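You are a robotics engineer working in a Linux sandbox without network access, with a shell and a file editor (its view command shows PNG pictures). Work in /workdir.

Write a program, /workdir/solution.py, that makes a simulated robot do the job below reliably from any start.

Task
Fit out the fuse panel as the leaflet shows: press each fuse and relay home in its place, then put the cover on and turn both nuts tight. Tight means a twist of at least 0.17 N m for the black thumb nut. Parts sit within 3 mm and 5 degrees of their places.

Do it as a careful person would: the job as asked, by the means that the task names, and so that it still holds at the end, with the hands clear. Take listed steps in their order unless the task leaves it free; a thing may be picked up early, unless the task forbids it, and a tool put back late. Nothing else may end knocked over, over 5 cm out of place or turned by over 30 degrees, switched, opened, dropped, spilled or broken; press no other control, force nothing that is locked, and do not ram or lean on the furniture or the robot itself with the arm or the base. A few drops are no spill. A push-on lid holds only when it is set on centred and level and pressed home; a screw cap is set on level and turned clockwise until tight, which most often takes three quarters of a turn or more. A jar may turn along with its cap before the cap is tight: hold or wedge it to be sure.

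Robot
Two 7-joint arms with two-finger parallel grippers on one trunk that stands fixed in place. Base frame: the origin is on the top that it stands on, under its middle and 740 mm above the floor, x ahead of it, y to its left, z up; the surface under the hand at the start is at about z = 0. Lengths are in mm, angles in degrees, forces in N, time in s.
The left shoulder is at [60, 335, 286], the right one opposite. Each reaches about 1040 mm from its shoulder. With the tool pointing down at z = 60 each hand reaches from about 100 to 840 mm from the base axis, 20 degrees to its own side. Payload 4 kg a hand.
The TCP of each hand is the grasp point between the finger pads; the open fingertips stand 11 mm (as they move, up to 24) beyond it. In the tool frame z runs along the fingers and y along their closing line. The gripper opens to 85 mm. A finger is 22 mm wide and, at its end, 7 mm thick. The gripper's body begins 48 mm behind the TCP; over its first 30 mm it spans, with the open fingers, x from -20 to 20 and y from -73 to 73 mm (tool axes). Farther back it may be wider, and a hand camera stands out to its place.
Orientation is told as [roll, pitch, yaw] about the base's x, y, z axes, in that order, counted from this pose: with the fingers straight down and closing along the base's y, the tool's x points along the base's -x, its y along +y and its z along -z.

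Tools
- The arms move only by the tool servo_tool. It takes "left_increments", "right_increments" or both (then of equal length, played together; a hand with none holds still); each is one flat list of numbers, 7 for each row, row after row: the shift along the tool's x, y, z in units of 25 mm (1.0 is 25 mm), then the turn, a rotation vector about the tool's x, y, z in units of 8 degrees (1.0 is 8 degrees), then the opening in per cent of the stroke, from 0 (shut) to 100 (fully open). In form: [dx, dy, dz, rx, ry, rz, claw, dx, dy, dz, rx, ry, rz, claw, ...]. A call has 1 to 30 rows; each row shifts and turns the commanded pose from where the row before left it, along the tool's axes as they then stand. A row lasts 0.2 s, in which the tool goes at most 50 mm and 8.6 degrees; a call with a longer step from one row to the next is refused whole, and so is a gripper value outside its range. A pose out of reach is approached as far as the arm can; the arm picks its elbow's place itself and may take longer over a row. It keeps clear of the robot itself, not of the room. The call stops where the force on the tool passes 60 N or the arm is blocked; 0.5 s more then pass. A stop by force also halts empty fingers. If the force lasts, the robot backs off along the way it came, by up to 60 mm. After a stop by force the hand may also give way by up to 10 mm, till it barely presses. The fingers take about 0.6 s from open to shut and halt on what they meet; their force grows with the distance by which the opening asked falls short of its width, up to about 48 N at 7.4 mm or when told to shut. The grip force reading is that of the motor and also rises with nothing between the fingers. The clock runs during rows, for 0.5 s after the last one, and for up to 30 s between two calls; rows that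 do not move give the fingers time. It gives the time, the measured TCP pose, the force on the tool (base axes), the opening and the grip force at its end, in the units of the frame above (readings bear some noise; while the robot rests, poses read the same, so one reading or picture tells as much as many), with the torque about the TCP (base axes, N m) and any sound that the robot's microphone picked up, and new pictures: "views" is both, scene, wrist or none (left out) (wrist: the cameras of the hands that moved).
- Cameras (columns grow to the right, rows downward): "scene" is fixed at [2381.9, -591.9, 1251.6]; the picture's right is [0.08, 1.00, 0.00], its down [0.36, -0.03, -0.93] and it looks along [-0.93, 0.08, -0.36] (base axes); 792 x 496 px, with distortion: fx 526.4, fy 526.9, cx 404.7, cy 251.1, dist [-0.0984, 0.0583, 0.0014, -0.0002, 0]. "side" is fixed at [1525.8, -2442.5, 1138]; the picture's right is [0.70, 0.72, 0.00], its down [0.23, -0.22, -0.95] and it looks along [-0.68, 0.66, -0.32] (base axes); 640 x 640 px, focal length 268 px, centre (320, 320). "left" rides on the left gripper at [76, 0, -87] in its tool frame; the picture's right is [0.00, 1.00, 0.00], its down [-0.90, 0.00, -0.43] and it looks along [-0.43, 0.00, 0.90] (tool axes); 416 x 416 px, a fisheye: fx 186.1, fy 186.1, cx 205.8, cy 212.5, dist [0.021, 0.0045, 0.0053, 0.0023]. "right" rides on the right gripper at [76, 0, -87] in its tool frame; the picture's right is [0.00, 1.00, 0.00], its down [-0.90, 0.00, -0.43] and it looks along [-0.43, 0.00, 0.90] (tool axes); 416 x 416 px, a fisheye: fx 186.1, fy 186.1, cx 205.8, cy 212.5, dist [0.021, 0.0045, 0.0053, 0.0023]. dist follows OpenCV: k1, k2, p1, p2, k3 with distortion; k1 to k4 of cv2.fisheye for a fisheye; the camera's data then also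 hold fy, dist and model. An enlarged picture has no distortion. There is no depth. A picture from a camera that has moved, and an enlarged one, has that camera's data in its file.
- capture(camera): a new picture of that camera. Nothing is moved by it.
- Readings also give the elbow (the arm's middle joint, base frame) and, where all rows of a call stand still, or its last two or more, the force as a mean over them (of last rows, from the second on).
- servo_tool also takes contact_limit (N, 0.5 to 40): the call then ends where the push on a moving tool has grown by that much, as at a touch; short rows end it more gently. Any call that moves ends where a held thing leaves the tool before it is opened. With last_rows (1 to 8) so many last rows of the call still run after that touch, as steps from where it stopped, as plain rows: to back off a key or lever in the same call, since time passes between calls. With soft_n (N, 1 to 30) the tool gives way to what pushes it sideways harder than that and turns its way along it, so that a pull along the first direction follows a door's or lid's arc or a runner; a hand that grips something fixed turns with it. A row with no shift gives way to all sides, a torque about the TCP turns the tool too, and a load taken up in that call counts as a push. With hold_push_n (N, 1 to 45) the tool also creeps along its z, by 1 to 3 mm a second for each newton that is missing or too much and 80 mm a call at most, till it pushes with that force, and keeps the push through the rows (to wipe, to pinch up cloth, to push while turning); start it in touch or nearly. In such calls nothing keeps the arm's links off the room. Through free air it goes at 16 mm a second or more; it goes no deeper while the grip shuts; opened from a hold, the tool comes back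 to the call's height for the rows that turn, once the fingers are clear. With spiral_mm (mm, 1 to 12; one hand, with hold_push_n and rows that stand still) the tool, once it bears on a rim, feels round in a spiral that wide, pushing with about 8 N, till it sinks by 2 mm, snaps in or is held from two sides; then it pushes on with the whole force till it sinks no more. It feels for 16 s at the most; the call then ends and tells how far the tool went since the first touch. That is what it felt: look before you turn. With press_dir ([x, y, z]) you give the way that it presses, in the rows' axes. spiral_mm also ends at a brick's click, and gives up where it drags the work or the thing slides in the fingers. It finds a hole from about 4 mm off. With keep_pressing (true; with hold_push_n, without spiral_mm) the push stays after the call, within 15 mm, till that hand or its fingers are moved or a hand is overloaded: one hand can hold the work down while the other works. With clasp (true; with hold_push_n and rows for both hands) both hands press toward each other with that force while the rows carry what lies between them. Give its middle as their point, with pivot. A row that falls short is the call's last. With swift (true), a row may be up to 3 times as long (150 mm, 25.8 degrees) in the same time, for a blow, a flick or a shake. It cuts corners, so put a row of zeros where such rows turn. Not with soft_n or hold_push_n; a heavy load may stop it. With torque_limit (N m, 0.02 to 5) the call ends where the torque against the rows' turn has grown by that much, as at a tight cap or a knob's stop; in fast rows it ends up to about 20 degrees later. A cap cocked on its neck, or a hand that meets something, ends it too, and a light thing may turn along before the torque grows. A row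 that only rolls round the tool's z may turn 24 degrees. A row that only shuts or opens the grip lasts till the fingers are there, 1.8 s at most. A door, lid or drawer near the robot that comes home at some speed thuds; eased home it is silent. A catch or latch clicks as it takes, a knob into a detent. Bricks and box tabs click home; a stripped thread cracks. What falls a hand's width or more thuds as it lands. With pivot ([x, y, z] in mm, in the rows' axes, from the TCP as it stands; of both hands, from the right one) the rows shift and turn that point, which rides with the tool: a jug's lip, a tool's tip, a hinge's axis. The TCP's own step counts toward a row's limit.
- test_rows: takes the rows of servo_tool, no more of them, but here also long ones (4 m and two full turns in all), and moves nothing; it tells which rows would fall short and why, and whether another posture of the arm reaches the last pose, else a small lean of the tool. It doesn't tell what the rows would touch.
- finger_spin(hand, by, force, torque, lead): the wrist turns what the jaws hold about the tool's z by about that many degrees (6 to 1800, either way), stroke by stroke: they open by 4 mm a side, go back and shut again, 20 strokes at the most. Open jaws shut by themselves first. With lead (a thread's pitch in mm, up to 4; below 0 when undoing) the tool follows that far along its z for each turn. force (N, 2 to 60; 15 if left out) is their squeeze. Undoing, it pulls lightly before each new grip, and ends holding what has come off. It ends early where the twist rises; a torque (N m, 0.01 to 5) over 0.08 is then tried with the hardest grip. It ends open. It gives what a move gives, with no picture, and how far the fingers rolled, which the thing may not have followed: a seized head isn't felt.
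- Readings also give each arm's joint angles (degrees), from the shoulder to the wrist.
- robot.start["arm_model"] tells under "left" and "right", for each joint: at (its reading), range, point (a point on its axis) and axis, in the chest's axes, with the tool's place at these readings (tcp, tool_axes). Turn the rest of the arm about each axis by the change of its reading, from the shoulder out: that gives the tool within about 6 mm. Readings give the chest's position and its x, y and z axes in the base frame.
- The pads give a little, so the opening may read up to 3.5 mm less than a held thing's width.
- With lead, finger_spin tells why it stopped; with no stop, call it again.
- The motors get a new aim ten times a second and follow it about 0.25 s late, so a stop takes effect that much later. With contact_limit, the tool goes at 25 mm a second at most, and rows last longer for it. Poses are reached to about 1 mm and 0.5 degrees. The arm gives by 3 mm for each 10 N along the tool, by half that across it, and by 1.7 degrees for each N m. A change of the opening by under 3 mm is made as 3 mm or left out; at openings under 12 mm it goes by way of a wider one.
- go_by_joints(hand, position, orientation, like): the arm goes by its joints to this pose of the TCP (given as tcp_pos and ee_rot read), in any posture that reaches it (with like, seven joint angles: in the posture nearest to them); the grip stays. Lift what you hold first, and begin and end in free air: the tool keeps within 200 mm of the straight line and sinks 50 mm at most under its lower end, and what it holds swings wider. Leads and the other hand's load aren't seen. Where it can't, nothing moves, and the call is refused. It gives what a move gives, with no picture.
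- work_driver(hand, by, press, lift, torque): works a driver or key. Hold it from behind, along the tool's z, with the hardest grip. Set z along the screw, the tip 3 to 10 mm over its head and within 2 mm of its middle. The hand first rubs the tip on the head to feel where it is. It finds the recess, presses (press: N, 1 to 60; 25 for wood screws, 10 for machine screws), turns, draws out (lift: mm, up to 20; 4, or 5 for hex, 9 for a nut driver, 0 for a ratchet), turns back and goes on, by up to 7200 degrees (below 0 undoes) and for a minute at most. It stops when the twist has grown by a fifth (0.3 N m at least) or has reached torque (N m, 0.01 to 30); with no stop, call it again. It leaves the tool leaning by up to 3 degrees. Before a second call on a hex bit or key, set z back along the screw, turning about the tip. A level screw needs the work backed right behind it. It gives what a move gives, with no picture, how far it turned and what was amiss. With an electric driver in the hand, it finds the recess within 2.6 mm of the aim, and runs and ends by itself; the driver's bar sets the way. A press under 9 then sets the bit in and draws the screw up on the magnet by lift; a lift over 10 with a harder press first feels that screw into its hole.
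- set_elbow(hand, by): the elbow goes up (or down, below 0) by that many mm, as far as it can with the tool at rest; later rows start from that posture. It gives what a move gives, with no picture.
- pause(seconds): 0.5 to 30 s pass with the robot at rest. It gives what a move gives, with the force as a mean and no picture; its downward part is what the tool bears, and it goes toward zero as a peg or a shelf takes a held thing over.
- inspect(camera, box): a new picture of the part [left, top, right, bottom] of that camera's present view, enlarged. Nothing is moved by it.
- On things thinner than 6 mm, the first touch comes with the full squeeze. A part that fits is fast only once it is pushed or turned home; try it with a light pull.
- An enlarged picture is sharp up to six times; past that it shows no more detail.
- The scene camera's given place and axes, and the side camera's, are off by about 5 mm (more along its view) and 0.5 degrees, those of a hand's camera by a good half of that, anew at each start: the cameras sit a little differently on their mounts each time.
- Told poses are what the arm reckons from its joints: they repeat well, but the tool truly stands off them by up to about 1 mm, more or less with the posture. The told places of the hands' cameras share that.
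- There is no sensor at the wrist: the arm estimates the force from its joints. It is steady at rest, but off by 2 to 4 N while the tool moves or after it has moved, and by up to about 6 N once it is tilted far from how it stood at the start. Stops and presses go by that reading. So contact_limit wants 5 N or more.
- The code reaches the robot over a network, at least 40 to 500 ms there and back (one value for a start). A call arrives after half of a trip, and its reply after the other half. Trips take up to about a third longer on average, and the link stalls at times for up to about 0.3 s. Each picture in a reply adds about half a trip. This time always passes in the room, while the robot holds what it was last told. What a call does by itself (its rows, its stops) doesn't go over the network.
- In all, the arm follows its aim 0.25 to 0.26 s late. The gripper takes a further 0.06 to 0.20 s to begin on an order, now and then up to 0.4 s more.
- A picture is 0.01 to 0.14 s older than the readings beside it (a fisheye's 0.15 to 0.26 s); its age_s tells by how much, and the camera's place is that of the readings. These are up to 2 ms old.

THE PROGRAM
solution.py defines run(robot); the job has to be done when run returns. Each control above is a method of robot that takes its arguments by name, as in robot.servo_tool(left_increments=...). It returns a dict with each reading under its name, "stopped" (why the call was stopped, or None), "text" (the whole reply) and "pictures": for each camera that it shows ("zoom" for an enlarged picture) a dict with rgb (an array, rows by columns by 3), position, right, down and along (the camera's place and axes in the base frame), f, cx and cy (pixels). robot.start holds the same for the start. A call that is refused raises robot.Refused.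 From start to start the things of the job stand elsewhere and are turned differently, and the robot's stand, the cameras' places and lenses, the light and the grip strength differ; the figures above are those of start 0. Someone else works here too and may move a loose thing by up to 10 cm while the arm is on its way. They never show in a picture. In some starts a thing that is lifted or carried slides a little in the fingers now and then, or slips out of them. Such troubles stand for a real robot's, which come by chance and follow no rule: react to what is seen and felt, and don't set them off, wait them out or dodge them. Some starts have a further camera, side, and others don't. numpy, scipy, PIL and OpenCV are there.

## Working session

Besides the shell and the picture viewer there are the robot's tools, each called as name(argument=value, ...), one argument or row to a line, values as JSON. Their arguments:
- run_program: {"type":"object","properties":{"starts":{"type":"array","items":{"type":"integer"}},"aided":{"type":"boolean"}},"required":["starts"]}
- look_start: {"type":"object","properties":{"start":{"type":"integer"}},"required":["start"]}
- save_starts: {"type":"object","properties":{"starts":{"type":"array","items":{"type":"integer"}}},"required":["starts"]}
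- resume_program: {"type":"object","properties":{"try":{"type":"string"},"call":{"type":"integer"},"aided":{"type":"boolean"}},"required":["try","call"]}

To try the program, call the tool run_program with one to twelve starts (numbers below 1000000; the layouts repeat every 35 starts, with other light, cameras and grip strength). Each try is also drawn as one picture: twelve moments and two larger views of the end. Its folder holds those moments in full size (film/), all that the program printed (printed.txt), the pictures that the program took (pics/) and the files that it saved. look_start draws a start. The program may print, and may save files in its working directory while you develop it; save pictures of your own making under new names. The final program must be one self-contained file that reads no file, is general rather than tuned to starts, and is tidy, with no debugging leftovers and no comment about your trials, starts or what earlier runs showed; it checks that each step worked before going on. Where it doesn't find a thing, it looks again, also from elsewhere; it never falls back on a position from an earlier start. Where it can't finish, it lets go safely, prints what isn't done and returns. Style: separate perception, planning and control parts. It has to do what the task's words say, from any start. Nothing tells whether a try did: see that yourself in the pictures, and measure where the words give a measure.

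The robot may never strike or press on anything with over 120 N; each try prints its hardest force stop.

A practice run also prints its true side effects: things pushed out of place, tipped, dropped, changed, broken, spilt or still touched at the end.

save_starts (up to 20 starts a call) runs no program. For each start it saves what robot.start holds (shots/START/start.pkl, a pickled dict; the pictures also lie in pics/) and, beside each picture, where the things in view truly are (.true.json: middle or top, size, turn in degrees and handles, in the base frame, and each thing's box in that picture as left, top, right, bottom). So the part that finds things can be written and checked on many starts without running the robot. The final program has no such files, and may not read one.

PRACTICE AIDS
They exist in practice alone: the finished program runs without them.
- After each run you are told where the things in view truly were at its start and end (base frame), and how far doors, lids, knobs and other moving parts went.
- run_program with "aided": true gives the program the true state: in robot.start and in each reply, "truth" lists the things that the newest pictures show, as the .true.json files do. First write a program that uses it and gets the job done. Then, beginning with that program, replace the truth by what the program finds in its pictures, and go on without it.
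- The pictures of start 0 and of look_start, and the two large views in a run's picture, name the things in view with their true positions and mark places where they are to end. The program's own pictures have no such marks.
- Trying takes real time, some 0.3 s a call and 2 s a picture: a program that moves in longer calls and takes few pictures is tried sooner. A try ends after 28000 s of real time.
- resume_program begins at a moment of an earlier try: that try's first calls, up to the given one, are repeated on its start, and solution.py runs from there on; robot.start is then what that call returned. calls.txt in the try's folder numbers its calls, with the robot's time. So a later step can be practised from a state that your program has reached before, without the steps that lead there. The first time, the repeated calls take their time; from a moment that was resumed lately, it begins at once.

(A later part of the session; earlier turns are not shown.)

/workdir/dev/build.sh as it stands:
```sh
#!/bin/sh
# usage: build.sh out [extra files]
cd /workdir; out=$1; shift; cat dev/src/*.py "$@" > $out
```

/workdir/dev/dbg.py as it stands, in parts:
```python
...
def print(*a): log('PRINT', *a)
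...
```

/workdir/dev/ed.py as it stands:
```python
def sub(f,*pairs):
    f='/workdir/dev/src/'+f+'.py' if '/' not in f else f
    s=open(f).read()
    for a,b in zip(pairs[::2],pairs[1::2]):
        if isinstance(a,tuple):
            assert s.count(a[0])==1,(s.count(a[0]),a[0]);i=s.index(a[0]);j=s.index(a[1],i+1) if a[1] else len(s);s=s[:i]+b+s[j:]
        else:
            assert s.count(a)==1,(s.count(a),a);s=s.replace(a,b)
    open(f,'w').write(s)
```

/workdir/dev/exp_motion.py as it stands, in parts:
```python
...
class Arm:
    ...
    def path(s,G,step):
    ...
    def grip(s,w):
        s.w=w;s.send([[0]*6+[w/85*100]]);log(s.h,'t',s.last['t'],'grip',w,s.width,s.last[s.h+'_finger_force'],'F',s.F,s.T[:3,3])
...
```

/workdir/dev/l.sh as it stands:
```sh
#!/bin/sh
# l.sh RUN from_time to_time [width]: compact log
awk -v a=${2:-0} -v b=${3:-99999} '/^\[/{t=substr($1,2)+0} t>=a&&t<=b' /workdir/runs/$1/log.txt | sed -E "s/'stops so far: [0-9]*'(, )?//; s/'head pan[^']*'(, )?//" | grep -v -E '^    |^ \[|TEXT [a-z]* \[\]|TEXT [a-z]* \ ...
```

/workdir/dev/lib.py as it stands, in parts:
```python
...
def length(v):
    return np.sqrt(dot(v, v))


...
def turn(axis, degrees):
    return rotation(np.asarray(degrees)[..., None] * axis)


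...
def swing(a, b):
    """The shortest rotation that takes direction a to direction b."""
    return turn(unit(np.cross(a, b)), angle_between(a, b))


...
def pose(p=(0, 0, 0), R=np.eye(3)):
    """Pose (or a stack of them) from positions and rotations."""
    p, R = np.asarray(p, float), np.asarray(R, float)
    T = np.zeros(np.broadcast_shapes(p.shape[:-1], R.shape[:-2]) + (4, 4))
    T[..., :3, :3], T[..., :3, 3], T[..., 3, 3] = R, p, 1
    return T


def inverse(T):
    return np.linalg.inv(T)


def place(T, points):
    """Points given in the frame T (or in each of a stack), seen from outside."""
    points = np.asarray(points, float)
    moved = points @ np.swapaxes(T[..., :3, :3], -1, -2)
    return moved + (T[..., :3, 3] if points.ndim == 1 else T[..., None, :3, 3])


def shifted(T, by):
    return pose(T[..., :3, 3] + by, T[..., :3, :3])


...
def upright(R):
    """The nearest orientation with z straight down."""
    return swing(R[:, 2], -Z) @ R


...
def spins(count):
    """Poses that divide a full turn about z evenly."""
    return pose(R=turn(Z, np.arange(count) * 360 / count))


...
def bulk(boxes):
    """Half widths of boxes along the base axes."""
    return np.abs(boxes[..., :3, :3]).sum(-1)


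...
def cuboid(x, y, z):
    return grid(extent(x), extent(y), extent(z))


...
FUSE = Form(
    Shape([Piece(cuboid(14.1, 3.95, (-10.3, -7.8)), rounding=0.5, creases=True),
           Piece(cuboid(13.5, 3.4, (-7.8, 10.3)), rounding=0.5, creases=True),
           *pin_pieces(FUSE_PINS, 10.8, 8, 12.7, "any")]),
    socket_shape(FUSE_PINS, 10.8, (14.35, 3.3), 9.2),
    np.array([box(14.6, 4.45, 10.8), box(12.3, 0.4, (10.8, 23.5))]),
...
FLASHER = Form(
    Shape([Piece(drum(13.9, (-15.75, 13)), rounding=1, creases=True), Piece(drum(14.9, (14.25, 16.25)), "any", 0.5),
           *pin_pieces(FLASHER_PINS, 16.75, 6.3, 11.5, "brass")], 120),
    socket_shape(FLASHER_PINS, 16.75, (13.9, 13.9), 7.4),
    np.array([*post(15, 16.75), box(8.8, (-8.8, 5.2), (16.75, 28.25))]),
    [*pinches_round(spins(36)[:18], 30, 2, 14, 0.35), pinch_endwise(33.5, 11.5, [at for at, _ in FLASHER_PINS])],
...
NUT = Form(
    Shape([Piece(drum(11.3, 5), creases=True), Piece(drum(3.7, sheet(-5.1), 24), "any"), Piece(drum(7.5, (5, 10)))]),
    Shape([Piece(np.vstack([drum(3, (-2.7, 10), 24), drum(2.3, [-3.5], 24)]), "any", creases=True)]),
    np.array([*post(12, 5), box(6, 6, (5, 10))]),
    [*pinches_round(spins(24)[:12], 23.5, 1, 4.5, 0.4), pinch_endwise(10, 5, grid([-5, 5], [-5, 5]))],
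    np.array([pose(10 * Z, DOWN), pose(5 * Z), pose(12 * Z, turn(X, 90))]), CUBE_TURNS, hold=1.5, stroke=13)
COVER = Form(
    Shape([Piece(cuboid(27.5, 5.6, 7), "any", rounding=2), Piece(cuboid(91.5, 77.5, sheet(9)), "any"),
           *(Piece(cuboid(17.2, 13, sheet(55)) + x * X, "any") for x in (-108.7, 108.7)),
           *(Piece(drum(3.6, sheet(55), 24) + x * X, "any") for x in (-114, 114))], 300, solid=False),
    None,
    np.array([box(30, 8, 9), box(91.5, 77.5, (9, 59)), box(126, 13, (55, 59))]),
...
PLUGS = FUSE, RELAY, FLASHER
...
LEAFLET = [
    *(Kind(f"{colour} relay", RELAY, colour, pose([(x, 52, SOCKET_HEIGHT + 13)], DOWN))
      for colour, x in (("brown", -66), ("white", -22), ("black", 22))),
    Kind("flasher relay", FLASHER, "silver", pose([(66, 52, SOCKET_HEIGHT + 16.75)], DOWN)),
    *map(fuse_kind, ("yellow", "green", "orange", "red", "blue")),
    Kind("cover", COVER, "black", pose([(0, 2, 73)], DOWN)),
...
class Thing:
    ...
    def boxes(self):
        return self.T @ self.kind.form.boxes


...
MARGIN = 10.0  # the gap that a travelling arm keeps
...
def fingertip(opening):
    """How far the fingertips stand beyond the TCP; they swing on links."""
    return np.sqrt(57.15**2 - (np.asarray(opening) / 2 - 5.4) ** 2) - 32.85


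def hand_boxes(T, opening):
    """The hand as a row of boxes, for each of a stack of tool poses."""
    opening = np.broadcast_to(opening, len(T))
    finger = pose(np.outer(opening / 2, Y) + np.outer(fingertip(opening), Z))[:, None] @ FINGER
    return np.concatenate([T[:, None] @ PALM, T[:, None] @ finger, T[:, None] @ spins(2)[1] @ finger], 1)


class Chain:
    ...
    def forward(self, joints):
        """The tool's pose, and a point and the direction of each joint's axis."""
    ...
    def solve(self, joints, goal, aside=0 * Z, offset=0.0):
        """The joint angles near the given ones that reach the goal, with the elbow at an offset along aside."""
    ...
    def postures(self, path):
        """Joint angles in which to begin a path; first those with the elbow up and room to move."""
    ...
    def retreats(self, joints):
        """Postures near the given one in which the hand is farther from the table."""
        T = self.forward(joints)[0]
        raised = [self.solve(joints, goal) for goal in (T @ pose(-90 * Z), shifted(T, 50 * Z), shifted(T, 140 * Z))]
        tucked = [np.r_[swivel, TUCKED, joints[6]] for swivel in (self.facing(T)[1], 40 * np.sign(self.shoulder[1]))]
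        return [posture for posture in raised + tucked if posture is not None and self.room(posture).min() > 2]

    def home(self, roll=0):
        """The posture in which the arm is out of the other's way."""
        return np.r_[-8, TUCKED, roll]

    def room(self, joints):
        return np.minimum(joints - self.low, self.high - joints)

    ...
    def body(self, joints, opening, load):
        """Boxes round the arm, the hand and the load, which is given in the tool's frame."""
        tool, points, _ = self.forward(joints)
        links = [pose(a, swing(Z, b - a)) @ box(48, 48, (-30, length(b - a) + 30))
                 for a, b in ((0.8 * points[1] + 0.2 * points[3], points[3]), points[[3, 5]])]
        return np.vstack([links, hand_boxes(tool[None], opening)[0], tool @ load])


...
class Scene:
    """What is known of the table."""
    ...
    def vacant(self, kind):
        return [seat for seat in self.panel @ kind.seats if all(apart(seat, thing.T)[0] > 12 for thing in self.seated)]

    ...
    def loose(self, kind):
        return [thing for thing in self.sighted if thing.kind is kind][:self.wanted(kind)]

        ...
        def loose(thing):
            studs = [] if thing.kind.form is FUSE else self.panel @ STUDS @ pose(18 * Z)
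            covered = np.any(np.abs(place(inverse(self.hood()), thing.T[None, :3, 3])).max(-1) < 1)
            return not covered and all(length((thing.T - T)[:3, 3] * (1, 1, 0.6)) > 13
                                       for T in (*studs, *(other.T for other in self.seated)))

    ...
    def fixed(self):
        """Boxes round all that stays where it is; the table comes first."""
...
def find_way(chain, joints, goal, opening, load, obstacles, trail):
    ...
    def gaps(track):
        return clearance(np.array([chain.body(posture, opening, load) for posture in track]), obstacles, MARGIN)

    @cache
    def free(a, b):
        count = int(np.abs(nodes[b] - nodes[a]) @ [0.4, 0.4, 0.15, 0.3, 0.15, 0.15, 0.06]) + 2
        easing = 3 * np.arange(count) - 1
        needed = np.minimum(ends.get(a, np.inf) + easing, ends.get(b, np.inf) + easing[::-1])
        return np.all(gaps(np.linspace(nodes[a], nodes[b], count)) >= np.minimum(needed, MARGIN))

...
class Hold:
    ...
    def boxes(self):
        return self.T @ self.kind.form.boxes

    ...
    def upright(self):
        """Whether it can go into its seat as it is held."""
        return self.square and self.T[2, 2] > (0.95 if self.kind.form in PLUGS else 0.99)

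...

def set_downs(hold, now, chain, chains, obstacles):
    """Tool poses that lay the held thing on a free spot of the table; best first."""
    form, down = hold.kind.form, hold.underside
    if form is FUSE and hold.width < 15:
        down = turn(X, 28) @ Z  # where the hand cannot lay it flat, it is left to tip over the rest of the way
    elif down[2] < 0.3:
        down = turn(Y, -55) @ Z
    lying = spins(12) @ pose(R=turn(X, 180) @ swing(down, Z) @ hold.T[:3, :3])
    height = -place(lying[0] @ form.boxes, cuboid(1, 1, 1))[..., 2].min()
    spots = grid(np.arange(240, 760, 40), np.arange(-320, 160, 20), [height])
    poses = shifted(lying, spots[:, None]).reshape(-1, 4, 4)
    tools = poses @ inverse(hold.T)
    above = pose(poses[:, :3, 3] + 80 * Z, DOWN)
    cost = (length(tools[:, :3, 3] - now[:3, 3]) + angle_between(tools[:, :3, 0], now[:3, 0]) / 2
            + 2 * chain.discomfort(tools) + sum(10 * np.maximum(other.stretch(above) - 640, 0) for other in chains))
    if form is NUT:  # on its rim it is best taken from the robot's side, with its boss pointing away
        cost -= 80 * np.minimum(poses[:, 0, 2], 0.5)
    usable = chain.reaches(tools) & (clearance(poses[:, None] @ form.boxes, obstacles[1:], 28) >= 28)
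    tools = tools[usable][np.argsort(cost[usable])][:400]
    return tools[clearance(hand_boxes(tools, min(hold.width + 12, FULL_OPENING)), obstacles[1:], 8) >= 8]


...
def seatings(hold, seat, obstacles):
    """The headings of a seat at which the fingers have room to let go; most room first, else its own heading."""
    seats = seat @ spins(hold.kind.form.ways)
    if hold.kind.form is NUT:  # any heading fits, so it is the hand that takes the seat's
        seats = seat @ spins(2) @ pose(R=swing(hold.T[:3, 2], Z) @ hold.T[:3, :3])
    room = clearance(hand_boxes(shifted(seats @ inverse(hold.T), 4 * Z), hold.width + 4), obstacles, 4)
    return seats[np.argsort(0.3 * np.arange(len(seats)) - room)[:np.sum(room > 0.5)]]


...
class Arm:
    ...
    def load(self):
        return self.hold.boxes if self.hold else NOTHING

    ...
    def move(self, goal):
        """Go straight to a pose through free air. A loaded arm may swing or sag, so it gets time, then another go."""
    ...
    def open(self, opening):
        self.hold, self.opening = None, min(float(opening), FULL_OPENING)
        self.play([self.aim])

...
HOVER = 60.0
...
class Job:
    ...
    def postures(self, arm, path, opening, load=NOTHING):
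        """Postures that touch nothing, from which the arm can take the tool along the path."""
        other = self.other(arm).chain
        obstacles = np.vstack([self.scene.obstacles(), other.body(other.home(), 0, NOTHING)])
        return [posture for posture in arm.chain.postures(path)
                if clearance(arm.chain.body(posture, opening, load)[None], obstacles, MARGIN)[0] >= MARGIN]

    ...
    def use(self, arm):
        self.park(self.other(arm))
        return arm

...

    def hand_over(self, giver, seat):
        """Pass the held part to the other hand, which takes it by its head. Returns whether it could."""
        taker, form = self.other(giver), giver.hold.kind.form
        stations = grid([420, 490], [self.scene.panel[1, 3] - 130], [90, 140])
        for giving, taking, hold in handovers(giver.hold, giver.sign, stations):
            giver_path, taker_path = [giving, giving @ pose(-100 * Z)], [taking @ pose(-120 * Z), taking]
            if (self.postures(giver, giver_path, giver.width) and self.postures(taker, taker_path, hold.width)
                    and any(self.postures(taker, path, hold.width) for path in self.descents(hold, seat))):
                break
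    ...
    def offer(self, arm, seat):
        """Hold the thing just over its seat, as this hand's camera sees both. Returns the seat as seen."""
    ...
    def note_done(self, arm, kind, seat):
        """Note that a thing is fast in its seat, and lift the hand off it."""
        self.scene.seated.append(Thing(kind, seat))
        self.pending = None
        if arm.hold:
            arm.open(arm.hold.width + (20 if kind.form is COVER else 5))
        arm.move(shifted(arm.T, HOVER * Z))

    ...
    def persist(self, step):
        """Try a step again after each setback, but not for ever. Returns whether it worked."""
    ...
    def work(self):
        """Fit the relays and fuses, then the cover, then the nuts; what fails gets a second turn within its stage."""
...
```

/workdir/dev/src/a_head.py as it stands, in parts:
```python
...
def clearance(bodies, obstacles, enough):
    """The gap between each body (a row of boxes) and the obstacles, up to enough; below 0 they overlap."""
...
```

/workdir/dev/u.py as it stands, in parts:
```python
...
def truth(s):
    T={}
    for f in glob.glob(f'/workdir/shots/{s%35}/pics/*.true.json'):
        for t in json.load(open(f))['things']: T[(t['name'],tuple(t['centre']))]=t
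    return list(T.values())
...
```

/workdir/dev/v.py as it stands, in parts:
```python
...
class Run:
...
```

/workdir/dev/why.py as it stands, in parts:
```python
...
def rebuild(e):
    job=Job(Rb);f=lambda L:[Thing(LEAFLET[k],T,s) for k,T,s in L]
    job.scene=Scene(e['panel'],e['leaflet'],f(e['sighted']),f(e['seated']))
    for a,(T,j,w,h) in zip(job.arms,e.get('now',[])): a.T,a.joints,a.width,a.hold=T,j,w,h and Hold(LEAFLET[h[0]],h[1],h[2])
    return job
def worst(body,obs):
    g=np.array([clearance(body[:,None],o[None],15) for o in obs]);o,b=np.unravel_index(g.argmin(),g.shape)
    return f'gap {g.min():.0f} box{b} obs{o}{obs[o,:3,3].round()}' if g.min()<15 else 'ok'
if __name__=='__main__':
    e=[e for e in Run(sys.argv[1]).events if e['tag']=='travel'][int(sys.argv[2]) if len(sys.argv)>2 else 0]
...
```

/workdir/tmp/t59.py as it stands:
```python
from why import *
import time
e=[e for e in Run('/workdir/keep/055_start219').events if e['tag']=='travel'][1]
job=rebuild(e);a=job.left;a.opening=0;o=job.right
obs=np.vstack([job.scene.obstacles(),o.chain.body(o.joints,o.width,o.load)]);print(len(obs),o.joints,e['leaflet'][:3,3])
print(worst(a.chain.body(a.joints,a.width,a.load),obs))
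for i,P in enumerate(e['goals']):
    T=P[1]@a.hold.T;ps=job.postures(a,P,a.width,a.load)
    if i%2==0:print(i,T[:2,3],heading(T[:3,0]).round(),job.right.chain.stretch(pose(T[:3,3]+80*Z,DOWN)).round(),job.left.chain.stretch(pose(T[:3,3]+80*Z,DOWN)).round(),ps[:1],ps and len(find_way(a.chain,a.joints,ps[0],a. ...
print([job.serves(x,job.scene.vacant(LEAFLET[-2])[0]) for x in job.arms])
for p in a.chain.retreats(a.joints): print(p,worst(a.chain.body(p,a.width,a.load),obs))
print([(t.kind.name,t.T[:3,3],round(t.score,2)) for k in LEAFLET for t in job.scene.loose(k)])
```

```bash
cd /workdir/dev; cat >> ../tmp/t59.py <<'E'
for g in (6,20):
    goal=job.postures(a,e['goals'][g],a.width,a.load)[0]
    N=[a.joints,goal,*a.chain.retreats(a.joints),*a.chain.retreats(goal)]
    for i,j in [(0,2),(2,6),(2,1),(2,7),(6,7),(6,10),(7,1),(10,7)]:
        if j>=len(N) or i>=len(N): continue
        tr=np.linspace(N[i],N[j],14);gs=clearance(np.array([a.chain.body(p,a.width,a.load) for p in tr]),obs,15)
        print(g,i,j,gs.round().astype(int),worst(a.chain.body(tr[gs.argmin()],a.width,a.load),obs))
E
./py ../tmp/t59.py | tail -16; grep -n -A28 "^def clearance" src/a_head.py
```

```text
6 0 2 [ 8  9 10 11 12 13 14 15 15 15 15 15 15 15] gap 8 box0 obs66[356. 266. 111.]
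6 2 6 [15 15 15 15 15 15 15 15 15 15 15 15 15 15] ok
6 2 1 [15 15 15 15 15 15 15 15 15 15 15 15 15 15] ok
6 2 7 [15 15 15 15 15 15 15 15 15 15 15 15 15 15] ok
6 6 7 [15 15 15 15 15 15 15 15 15 15 15 15 15 15] ok
6 6 10 [15 15 15 15 15 15 15 15 15 15 15 15 15 15] ok
6 7 1 [15 15 15 15 15 15 15 15 15 15 15 15 15 15] ok
6 10 7 [15 15 15 15 15 15 15 15 15 15 15 15 15 15] ok
20 0 2 [ 8  9 10 11 12 13 14 15 15 15 15 15 15 15] gap 8 box0 obs66[356. 266. 111.]
20 2 6 [15 15 15 15 15 15 15 15 15 15 15 15 15 15] ok
20 2 1 [15 15 15 15 15 15 15 15 15 15 15 15 15 15] ok
20 2 7 [15 15 15 15 15 15 15 15 15 15 15 15 15 15] ok
20 6 7 [15 15 15 15 15 15 15 15 15 15 15 15 15 15] ok
20 6 10 [ 15  15  15  15  15  15  15  15  15  11   4  -2 -11 -20] gap -20 box17 obs66[356. 266. 111.]
20 7 1 [15 15 15 15 15 15 15 15 15 15 15 15 15 15] ok
20 10 7 [-20 -20 -22 -26 -31 -39 -32 -25 -17  -7   5  15  15  15] gap -39 box18 obs66[356. 266. 111.]
157:def clearance(bodies, obstacles, enough):
158-    """The gap between each body (a row of boxes) and the obstacles, up to enough; below 0 they overlap."""
159-    between = bodies[:, :, None, :3, 3] - obstacles[:, :3, 3]
160-    near = (np.abs(between) < bulk(bodies)[:, :, None] + bulk(obstacles) + enough).all(-1)
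161-    body, member, obstacle = np.nonzero(near)
162-    sides = np.concatenate([bodies[body, member, :3, :3], obstacles[obstacle, :3, :3]], -1)
163-    rows = np.swapaxes(sides, 1, 2)
164-    crossed = np.cross(rows[:, :3, None], rows[:, None, 3:]).reshape(-1, 9, 3)
165-    axes = unit(np.concatenate([rows, crossed], 1) + 1e-6)
166-    gaps = np.abs(dot(axes, between[near][:, None])) - np.abs(axes @ sides).sum(-1)
167-    least = np.full(len(bodies), float(enough))
168-    np.minimum.at(least, body, gaps.max(-1))
169-    return least
170-
171-
```

```bash
cd /workdir; cat > tmp/e.py <<'E'
from ed import *
sub('d_plan',
'''        return clearance(np.array([chain.body(posture, opening, load) for posture in track]), obstacles, MARGIN)
''','''        bodies = np.array([chain.body(posture, opening, load) for posture in track])
        return np.transpose([clearance(part, obstacles, MARGIN) for part in (bodies[:, :1], bodies[:, 1:])])
''',
'''        easing = 3 * np.arange(count) - 1
''','''        easing = np.outer(np.arange(count), [0, 3]) - 1  # a narrow gap has to widen fast, but for the upper arm's
''',
'np.sum(room > 0.5)','np.sum(room > -1.5)')
E
dev/py tmp/e.py; dev/build.sh dev/lib.py; cd dev; ./py ../tmp/t59.py | sed -n 6,7p; cat > ../tmp/t60.py <<'E'
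from why import *
r=Run('055_start212');S=[e for e in r.events if e['tag']=='state']
job=rebuild(S[3]);kind=LEAFLET[3];seat=job.scene.vacant(kind)[0]
print([round(float(clearance(hand_boxes(shifted(seat@inverse(pose((x,0,20.5),turn(Z,a))),4*Z)[None],34),job.scene.fixed(),4)[0]),1) for x in (0,1.5) for a in range(0,180,10)])
E
./py ../tmp/t60.py; cd ..; dev/l.sh 055_start219 2035 2300 150 | grep -v "RECOVER\|SET_DOWN\|refine\|settle" | head -40
```

```text
6 [ 360. -320.] -60.0 344.0 739.0 [array([ 67.7,  44.5,   1.8,  80.4,   4.6,  25.8, -10.3])] 1
8 [ 280. -320.] -120.0 276.0 711.0 [array([ 60.1,  49. ,   1.8,  70.7, -35.8,  50.8,  81.7])] 2
[4.0, 4.0, 4.0, 4.0, 4.0, 2.9, 1.2, 0.3, 0.3, 1.2, 0.3, 0.3, 1.2, 2.9, 4.0, 4.0, 4.0, 4.0, 4.0, 4.0, 4.0, 4.0, 4.0, 3.9, 2.0, 0.8, 0.6, 1.2, 0.1, -0.2, 0.5, 2.0, 4.0, 4.0, 4.0, 4.0]
[2066s c1142] feel [0 0 -136.6] 8 -> True L [853.3 75.6 76.8] F [0.8 0 -0.8] w 16.0
[2070s c1144] feel [-26.1 15.1 51.9] 30 5 -> False L [826.3 90.6 129. ] F [-1.3 -0.1 -0.7] w 22.4
[2070s c1144] LOOK_ROUND [851.4 76.2 136.6]
[2095s c1161] locate v 230 0.36 [862. 70.] <cover [861.7 70 58.4] up[0 0 -1.] s=0.70>
[2095s c1161] PICK <cover [861.7 70 58.4] up[0 0 -1.] s=0.70> ..
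[2116s c1167] feel [12.6 -7.5 -25.3] 8 -> False L [853.5 74.2 76.2] F [0.3 2.6 1.6] w 29.6
[2117s c1168] shut hold[0.4 0 20.4]z[0.5 0 0.87]w16 8.8 29.0 -> None L [852.8 74.9 76.6] F [-0.1 1.6 1.3] w 16.0
[2119s c1169] feel [0 0 30.] 25 5 -> False L [852.5 74.8 105.8] F [-0.3 1.1 -2.7] w 16.0
[2121s c1170] feel [0 0 30.] 25 5 -> False L [852.6 74.4 135.8] F [1. 1.3 -2.4] w 16.0
[2121s c1170] PRINT Setback: no free way for the left arm.
[2121s c1170] PRINT Setback: no free way for the left arm.
[2121s c1170] PRINT Setback: no free way for the left arm.
[2121s c1170] ==== FIT cover [529.7 -88.6 73. ] real 2589 [-6. 14. 2. 86. 0 80 76.] [16. 64. 5. 39. -16. 49. -157.]
[2155s c1171] feel [0 0 -135.8] 8 -> True L [853.9 74.9 76.6] F [-0.4 0 2.3] w 16.0
[2160s c1173] feel [-26.1 15.3 51.8] 30 5 -> False L [826.8 90.4 127.9] F [-1.3 -0.3 -1. ] w 22.4
[2160s c1173] LOOK_ROUND [852.6 74.4 135.8]
[2170s c1181] MAKE_ROOM ..
[2170s c1181] LOOK_ROUND [529.7 -90.6 0 ]
[2200s c1199] locate v 243 0.37 [862. 70.] <cover [862.4 69.7 58.3] up[-0.01 0 -1. ] s=0.65>
[2200s c1199] PICK <cover [862.4 69.7 58.3] up[-0.01 0 -1. ] s=0.65> ..
[2211s c1205] feel [12.5 -7.5 -25.2] 8 -> False L [852.7 75.1 76.4] F [-0.9 -0.6 1.2] w 29.6
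[2212s c1206] shut hold[0.6 0 21.2]z[-0.49 0 0.87]w16 8.8 29.0 -> None L [852.7 75. 76.6] F [-0.6 -0.3 2.8] w 16.0
[2214s c1207] feel [0 0 30.] 25 5 -> False L [853.3 75.3 106.8] F [0.7 -1.1 -3.3] w 16.0
[2216s c1208] feel [0 0 30.] 25 5 -> False L [852.4 75.7 136.7] F [1.3 0.9 -4.3] w 16.0
[2216s c1208] PRINT Setback: no free way for the left arm.
[2216s c1208] PRINT Setback: no free way for the left arm.
[2216s c1208] PRINT Setback: no free way for the left arm.
[2250s c1209] feel [0 0 -136.7] 8 -> True L [853.3 75.1 76.5] F [-0.3 -0.7 -1.4] w 16.0
[2254s c1211] feel [-25.8 15.2 52. ] 30 5 -> False L [826.9 91.4 128.1] F [-0.1 0.1 -1.1] w 22.4
[2254s c1211] LOOK_ROUND [852.4 75.7 136.7]
[2280s c1228] locate v 252 0.37 [862. 69.] <cover [862.5 69.7 58.5] up[0 0 -1.] s=0.70>
[2280s c1228] PICK <cover [862.5 69.7 58.5] up[0 0 -1.] s=0.70> ..
[2292s c1234] feel [12.5 -7.5 -25.3] 8 -> False L [854. 74.3 76.4] F [-1.6 1.1 -0.5] w 29.6
[2294s c1235] shut hold[-0.4 0 20.4]z[-0.5 0 0.87]w16 8.8 29.0 -> None L [854.1 74.4 76.9] F [-1.8 1.8 0.8] w 16.0
[2295s c1236] TEXT left ['stopped in row 7 (left hand): the held thing left the tool; the commanded pose is now the measured one']
[2295s c1236] PRINT Setback: the cover slipped from the left hand.
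[2299s c1238] feel [-25.6 15.7 52. ] 30 5 -> False L [827.7 90.6 156.4] F [0.1 1.1 0.4] w 6.1
[2299s c1238] LOOK_ROUND [853.6 74.9 103.9]
```

```bash
cd /workdir; sed -n 222,275p dev/src/b_models.py; cat dev/py; cat > dev/mock.py <<'E'
"""mock.py first last: the job's planning on a kinematic stand-in with perfect sight"""
from why import *
import lib,glob,time,traceback,os
F='/workdir/keep/layouts.pkl'
if not os.path.exists(F):
    L={}
    for d in sorted(glob.glob('/workdir/runs/04[6-9]_*')+glob.glob('/workdir/runs/05*_start*')):
        s=int(d.split('start')[-1])
        try: ev=Run(d).events
        except Exception: continue
        S=[e for e in ev if e['tag']=='state']
        if len(S)<16: continue
        sc=rebuild(S[0]).scene
        L[s%35]=dict(panel=sc.panel,leaflet=sc.leaflet,things=[(LEAFLET.index(k),t.T) for k in LEAFLET for t in sc.loose(k)])
    pickle.dump(L,open(F,'wb'))
L=pickle.load(open(F,'rb'))
class W: pass
def flat(kind,T):
    f=kind.form
    c=[r for r in f.rests if f is NUT or f is COVER or abs(r[2,2])<0.5 and (f is not FUSE or r[2,3]<5)]
    if f is FUSE: c+= [c[0]@spins(2)[1]]
    if f is FLASHER or f is NUT and abs(T[2,2])<0.7:
        R=swing(T[:3,2],T[:3,2]*(X+Y)+1e-6*X)@T[:3,:3];return pose((*T[:2,3],15.4 if f is FLASHER else 12),R)
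    r=max(c,key=lambda r:r[2,:3]@T[2,:3])
    return pose((*T[:2,3],r[2,3]),swing(T[:3,:3]@r[2,:3],Z)@T[:3,:3])
def play(self,path,**o):
    for T in list(path)[3::4]+[path[-1]]:
        q=self.chain.solve(self.joints,T)
        if q is None or self.chain.room(q).min()<-1: W.ev.append(f'short:{self.side[0]}{T[:3,3].round()}'+traceback.extract_stack()[-3].name+'/'+traceback.extract_stack()[-4].name);self.aim=self.T;return None
        self.joints,self.T=q,T
    self.aim=self.T
    if not self.hold: self.width=self.opening
def swing_to(self,goal,posture): self.trail.append(self.joints);self.joints,self.T,self.aim=posture,goal,goal
def feel(self,shift,force,step=2):
    hit=False
    if self.hold and shift[2]<0:
        low=place(self.T@self.hold.boxes,cuboid(1,1,1))[...,2].min()
        if low<-shift[2]: shift,hit=-low*Z,True
    self.play([shifted(self.aim,shift)]);return hit
def open_(self,opening):
    if self.hold and W.drop: W.truth.append(Thing(self.hold.kind,flat(self.hold.kind,self.T@self.hold.T),0.7))
    self.hold=None;self.width=self.opening=min(float(opening),85)
def shut(self,hold,a,b):
    self.hold,self.width,self.opening=hold,hold.width,0
    W.truth=[t for t in W.truth if t.kind is not hold.kind or length((t.T-self.T@hold.T)[:3,3])>25]
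def rub(self,shift,force):
    t=min(W.truth,key=lambda t:length(t.T[:3,3]-place(self.T,24*Z)));t.T=flat(t.kind,shifted(t.T,shift));self.play([shifted(self.aim,shift)])
Arm.play,Arm.swing_to,Arm.feel,Arm.open,Arm.shut,Arm.rub=play,swing_to,feel,open_,shut,rub
Arm.look=lambda s,t,r:t
lib.refine=lambda sh,c,T,*a,**k:(T,0.8)
Scene.floor=lambda s,v,h:None
lib.spot=lambda v,k,p:[Thing(k,t.T,0.6) for t in W.truth if t.kind is k and np.abs(t.T[:2,3]-v[:2]).max()<85]
lib.spot_cover=lambda v,k,p:[Thing(k,t.T,0.6) for t in W.truth if t.kind is k and np.abs(t.T[:2,3]-v[:2]).max()<250]
def locate(th,views):
    c=[t for t in W.truth if t.kind is th.kind and length((t.T-th.T)[:2,3])<20]
    return Thing(th.kind,c[0].T,0.7) if c else Thing(th.kind,th.T,0.0)
lib.locate=locate
def put(self,arm,seat):
    hold=arm.hold;seat=self.offer(arm,seat);arm.move(seat@inverse(hold.T));f=hold.kind.form
    if f in PLUGS and W.rng.random()<0.3:
        arm.open(hold.width+5);arm.move(shifted(arm.T,HOVER*Z));grip=seat@inverse(hold.T)
        on=pose(seat[:3,3]+(bulk(f.boxes[0])[2]+fingertip(0))*Z,upright(grip[:3,:3]));self.use(arm).open(0);self.travel(arm,[[shifted(on,30*Z),on]]);arm.move(on)
    self.note_done(arm,hold.kind,seat);W.ev.append('.')
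Job.plug_in=Job.put_cover=Job.put_nut=put
def wrap(name,tag):
    f=getattr(Job,name)
    def g(self,*a):
        W.ev.append(tag);old=W.drop;W.drop=name in('set_down','recover')
        try:
            r=f(self,*a)
            if r is False: W.ev.append('H')
            return r
        finally: W.drop=old
    setattr(Job,name,g)
for n,t in (('set_down','d'),('drag','g'),('recover','!'),('survey','S'),('hand_over','')): wrap(n,t)
lib.print=lambda m:W.ev.append('<'+m[9:]+'>')
_t=Job.travel
def travel(self,arm,paths):
    try: return _t(self,arm,paths)
    except Setback as e:
        W.ev.append(traceback.extract_stack()[-2].name)
        f=lambda L:[(LEAFLET.index(t.kind),t.T,t.score) for t in L]
        if not W.fail: W.fail=dict(tag='travel',msg=str(e),side=arm.side,goals=paths,trail=list(arm.trail),now=[(a.T,a.joints,a.width,a.hold and (LEAFLET.index(a.hold.kind),a.hold.T,a.hold.width)) for a in self.arms],panel=self.scene.panel,leaflet=self.scene.leaflet,sighted=f(self.scene.sighted),seated=f(self.scene.seated))
        raise
Job.travel=travel
def world(seed):
    W.rng=rng=np.random.default_rng(seed);lay=L[sorted(L)[seed%len(L)]];W.ev=[];W.drop=False;W.fail=None
    job=Job(Rb);job.scene=Scene(lay['panel'],shifted(lay['leaflet'],rng.uniform(-8,8,3)*(X+Y)))
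    for a in job.arms: a.grey=np.ones(3)*rng.choice([150,150,150,245]);a.stopped=None
    W.truth=[Thing(LEAFLET[k],T if T[2,3]>LEAFLET[k].form.rests[0,2,3]+2.5 else flat(LEAFLET[k],T),0.7) for k,T in lay['things']]
    for t in W.truth:
        if rng.random()<0.3:
            for _ in range(20):
                T=flat(t.kind,pose(t.T[:3,3]+rng.uniform(40,100)*turn(Z,rng.uniform(0,360))@X,turn(Z,rng.uniform(-40,40))@t.T[:3,:3]))
                obs=np.vstack([job.scene.fixed()[1:],*(o.boxes for o in W.truth if o is not t)])
                if -390<T[1,3] and 20<T[0,3]<1000 and clearance((T@t.kind.form.boxes)[None],obs,8)[0]>=8: t.T=T;break
    return job
if __name__=='__main__':
  for seed in range(int(sys.argv[1]),int(sys.argv[2])):
    t0=time.time();job=world(seed)
    try:
        for a in job.arms: a.joints=a.chain.home();a.T=a.aim=a.chain.forward(a.joints)[0]
        job.persist(job.survey);job.work();job.persist(job.withdraw)
    except Exception: W.ev.append(traceback.format_exc()[-400:])
    miss=[(t.kind.name,t.T[:3,3].round()) for t in W.truth][:1] if any(map(job.scene.wanted,LEAFLET)) else 'OK'
    if W.fail: pickle.dump(W.fail,open(f'/workdir/tmp/fail{seed}.pkl','wb'))
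    print(seed,f'{time.time()-t0:.0f}s',miss,''.join(W.ev)[:400],flush=True)
E
cd dev; timeout 500 ./py mock.py 9 11; python -c "
import pickle;L=pickle.load(open('/workdir/keep/layouts.pkl','rb'));print(len(L),[len(v['things']) for v in L.values()])"
```

```text
    box((-339, -163), (50.5, 90.5), (0, 16)), box((-349.5, -153), (50.5, 90.5), (0, 3))])
EASEL = np.array([pose(R=turn(X, -25)) @ box((-6, 426), (-2, 130), (0, 305))])  # in the frame of its near corner
BOARD = Shape([Piece(cuboid(210, 148.5, sheet(0)), "any")], 400, 1, solid=False)
BOARD_PLACE = pose(R=turn(X, 60)) @ pose((210, 148.5, 0))
TABLE = box(2000, 2000, (-100, 0))
MOUNTS = np.vstack([shifted(post(50, (0, 190)), (60, y, 0)) for y in (-330, 330)])
TRUNK = np.array([*post(50, (0, 70)), box((-100, 73), 28, (68, 105)),
                  pose(105 * Z, turn(Y, -14)) @ box(22, 22, (0, 900)), *MOUNTS])


@dataclass(eq=False)
class Kind:
    name: str
    form: Form
    colour: str
    seats: np.ndarray  # in the panel's frame

    @property
    def sure(self):
        """The score from which a close sighting is believed; plain grey things are the easiest to mistake."""
        return 0.46 if self.form is NUT else 0.4 if self.colour in ("white", "silver", "black") else 0.36


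def fuse_kind(colour):
    rows = {0: "yellow blue green orange yellow green", -46: "green yellow red yellow blue orange"}
    at = [(28 * i - 70, y, SOCKET_HEIGHT + 10.8)
          for y, row in rows.items() for i, name in enumerate(row.split()) if name == colour]
    return Kind(f"{colour} fuse", FUSE, colour, pose(at, tool_axes(90)))


LEAFLET = [
    *(Kind(f"{colour} relay", RELAY, colour, pose([(x, 52, SOCKET_HEIGHT + 13)], DOWN))
      for colour, x in (("brown", -66), ("white", -22), ("black", 22))),
    Kind("flasher relay", FLASHER, "silver", pose([(66, 52, SOCKET_HEIGHT + 16.75)], DOWN)),
    *map(fuse_kind, ("yellow", "green", "orange", "red", "blue")),
    Kind("cover", COVER, "black", pose([(0, 2, 73)], DOWN)),
    Kind("thumb nut", NUT, "black", STUDS @ spins(2) @ pose(28.5 * Z, DOWN))]
PANEL = Shape([Piece(place(seat, piece.corners), "any") for kind in LEAFLET if kind.form in PLUGS
               for seat in kind.seats for piece in kind.form.socket.pieces], 600, 1, solid=False)


@dataclass(eq=False)
class Thing:
    kind: Kind
    T: np.ndarray
    score: float = 1.0

    @property
    def boxes(self):
        return self.T @ self.kind.form.boxes


#!/bin/sh
OMP_NUM_THREADS=1 PYTHONPATH=/workdir/dev:$PYTHONPATH exec python "$@"
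9 50s OK S......d.d..d...d....d..d.
10 62s OK S.....g........d.g..d...
34 [19, 19, 19, 19, 19, 19, 19, 19, 19, 19, 19, 19, 19, 19, 19, 19, 19, 19, 19, 19, 19, 19, 19, 19, 19, 19, 19, 19, 19, 19, 19, 19, 19, 19]
```

```bash
cd /workdir; dev/build.sh solution.py dev/dbg.py; cd dev; (setsid nohup ./py mock.py 0 68 > ../tmp/m1.txt 2>&1 &); (setsid nohup ./py mock.py 68 136 > ../tmp/m2.txt 2>&1 &)
```

```text
(no output)
```

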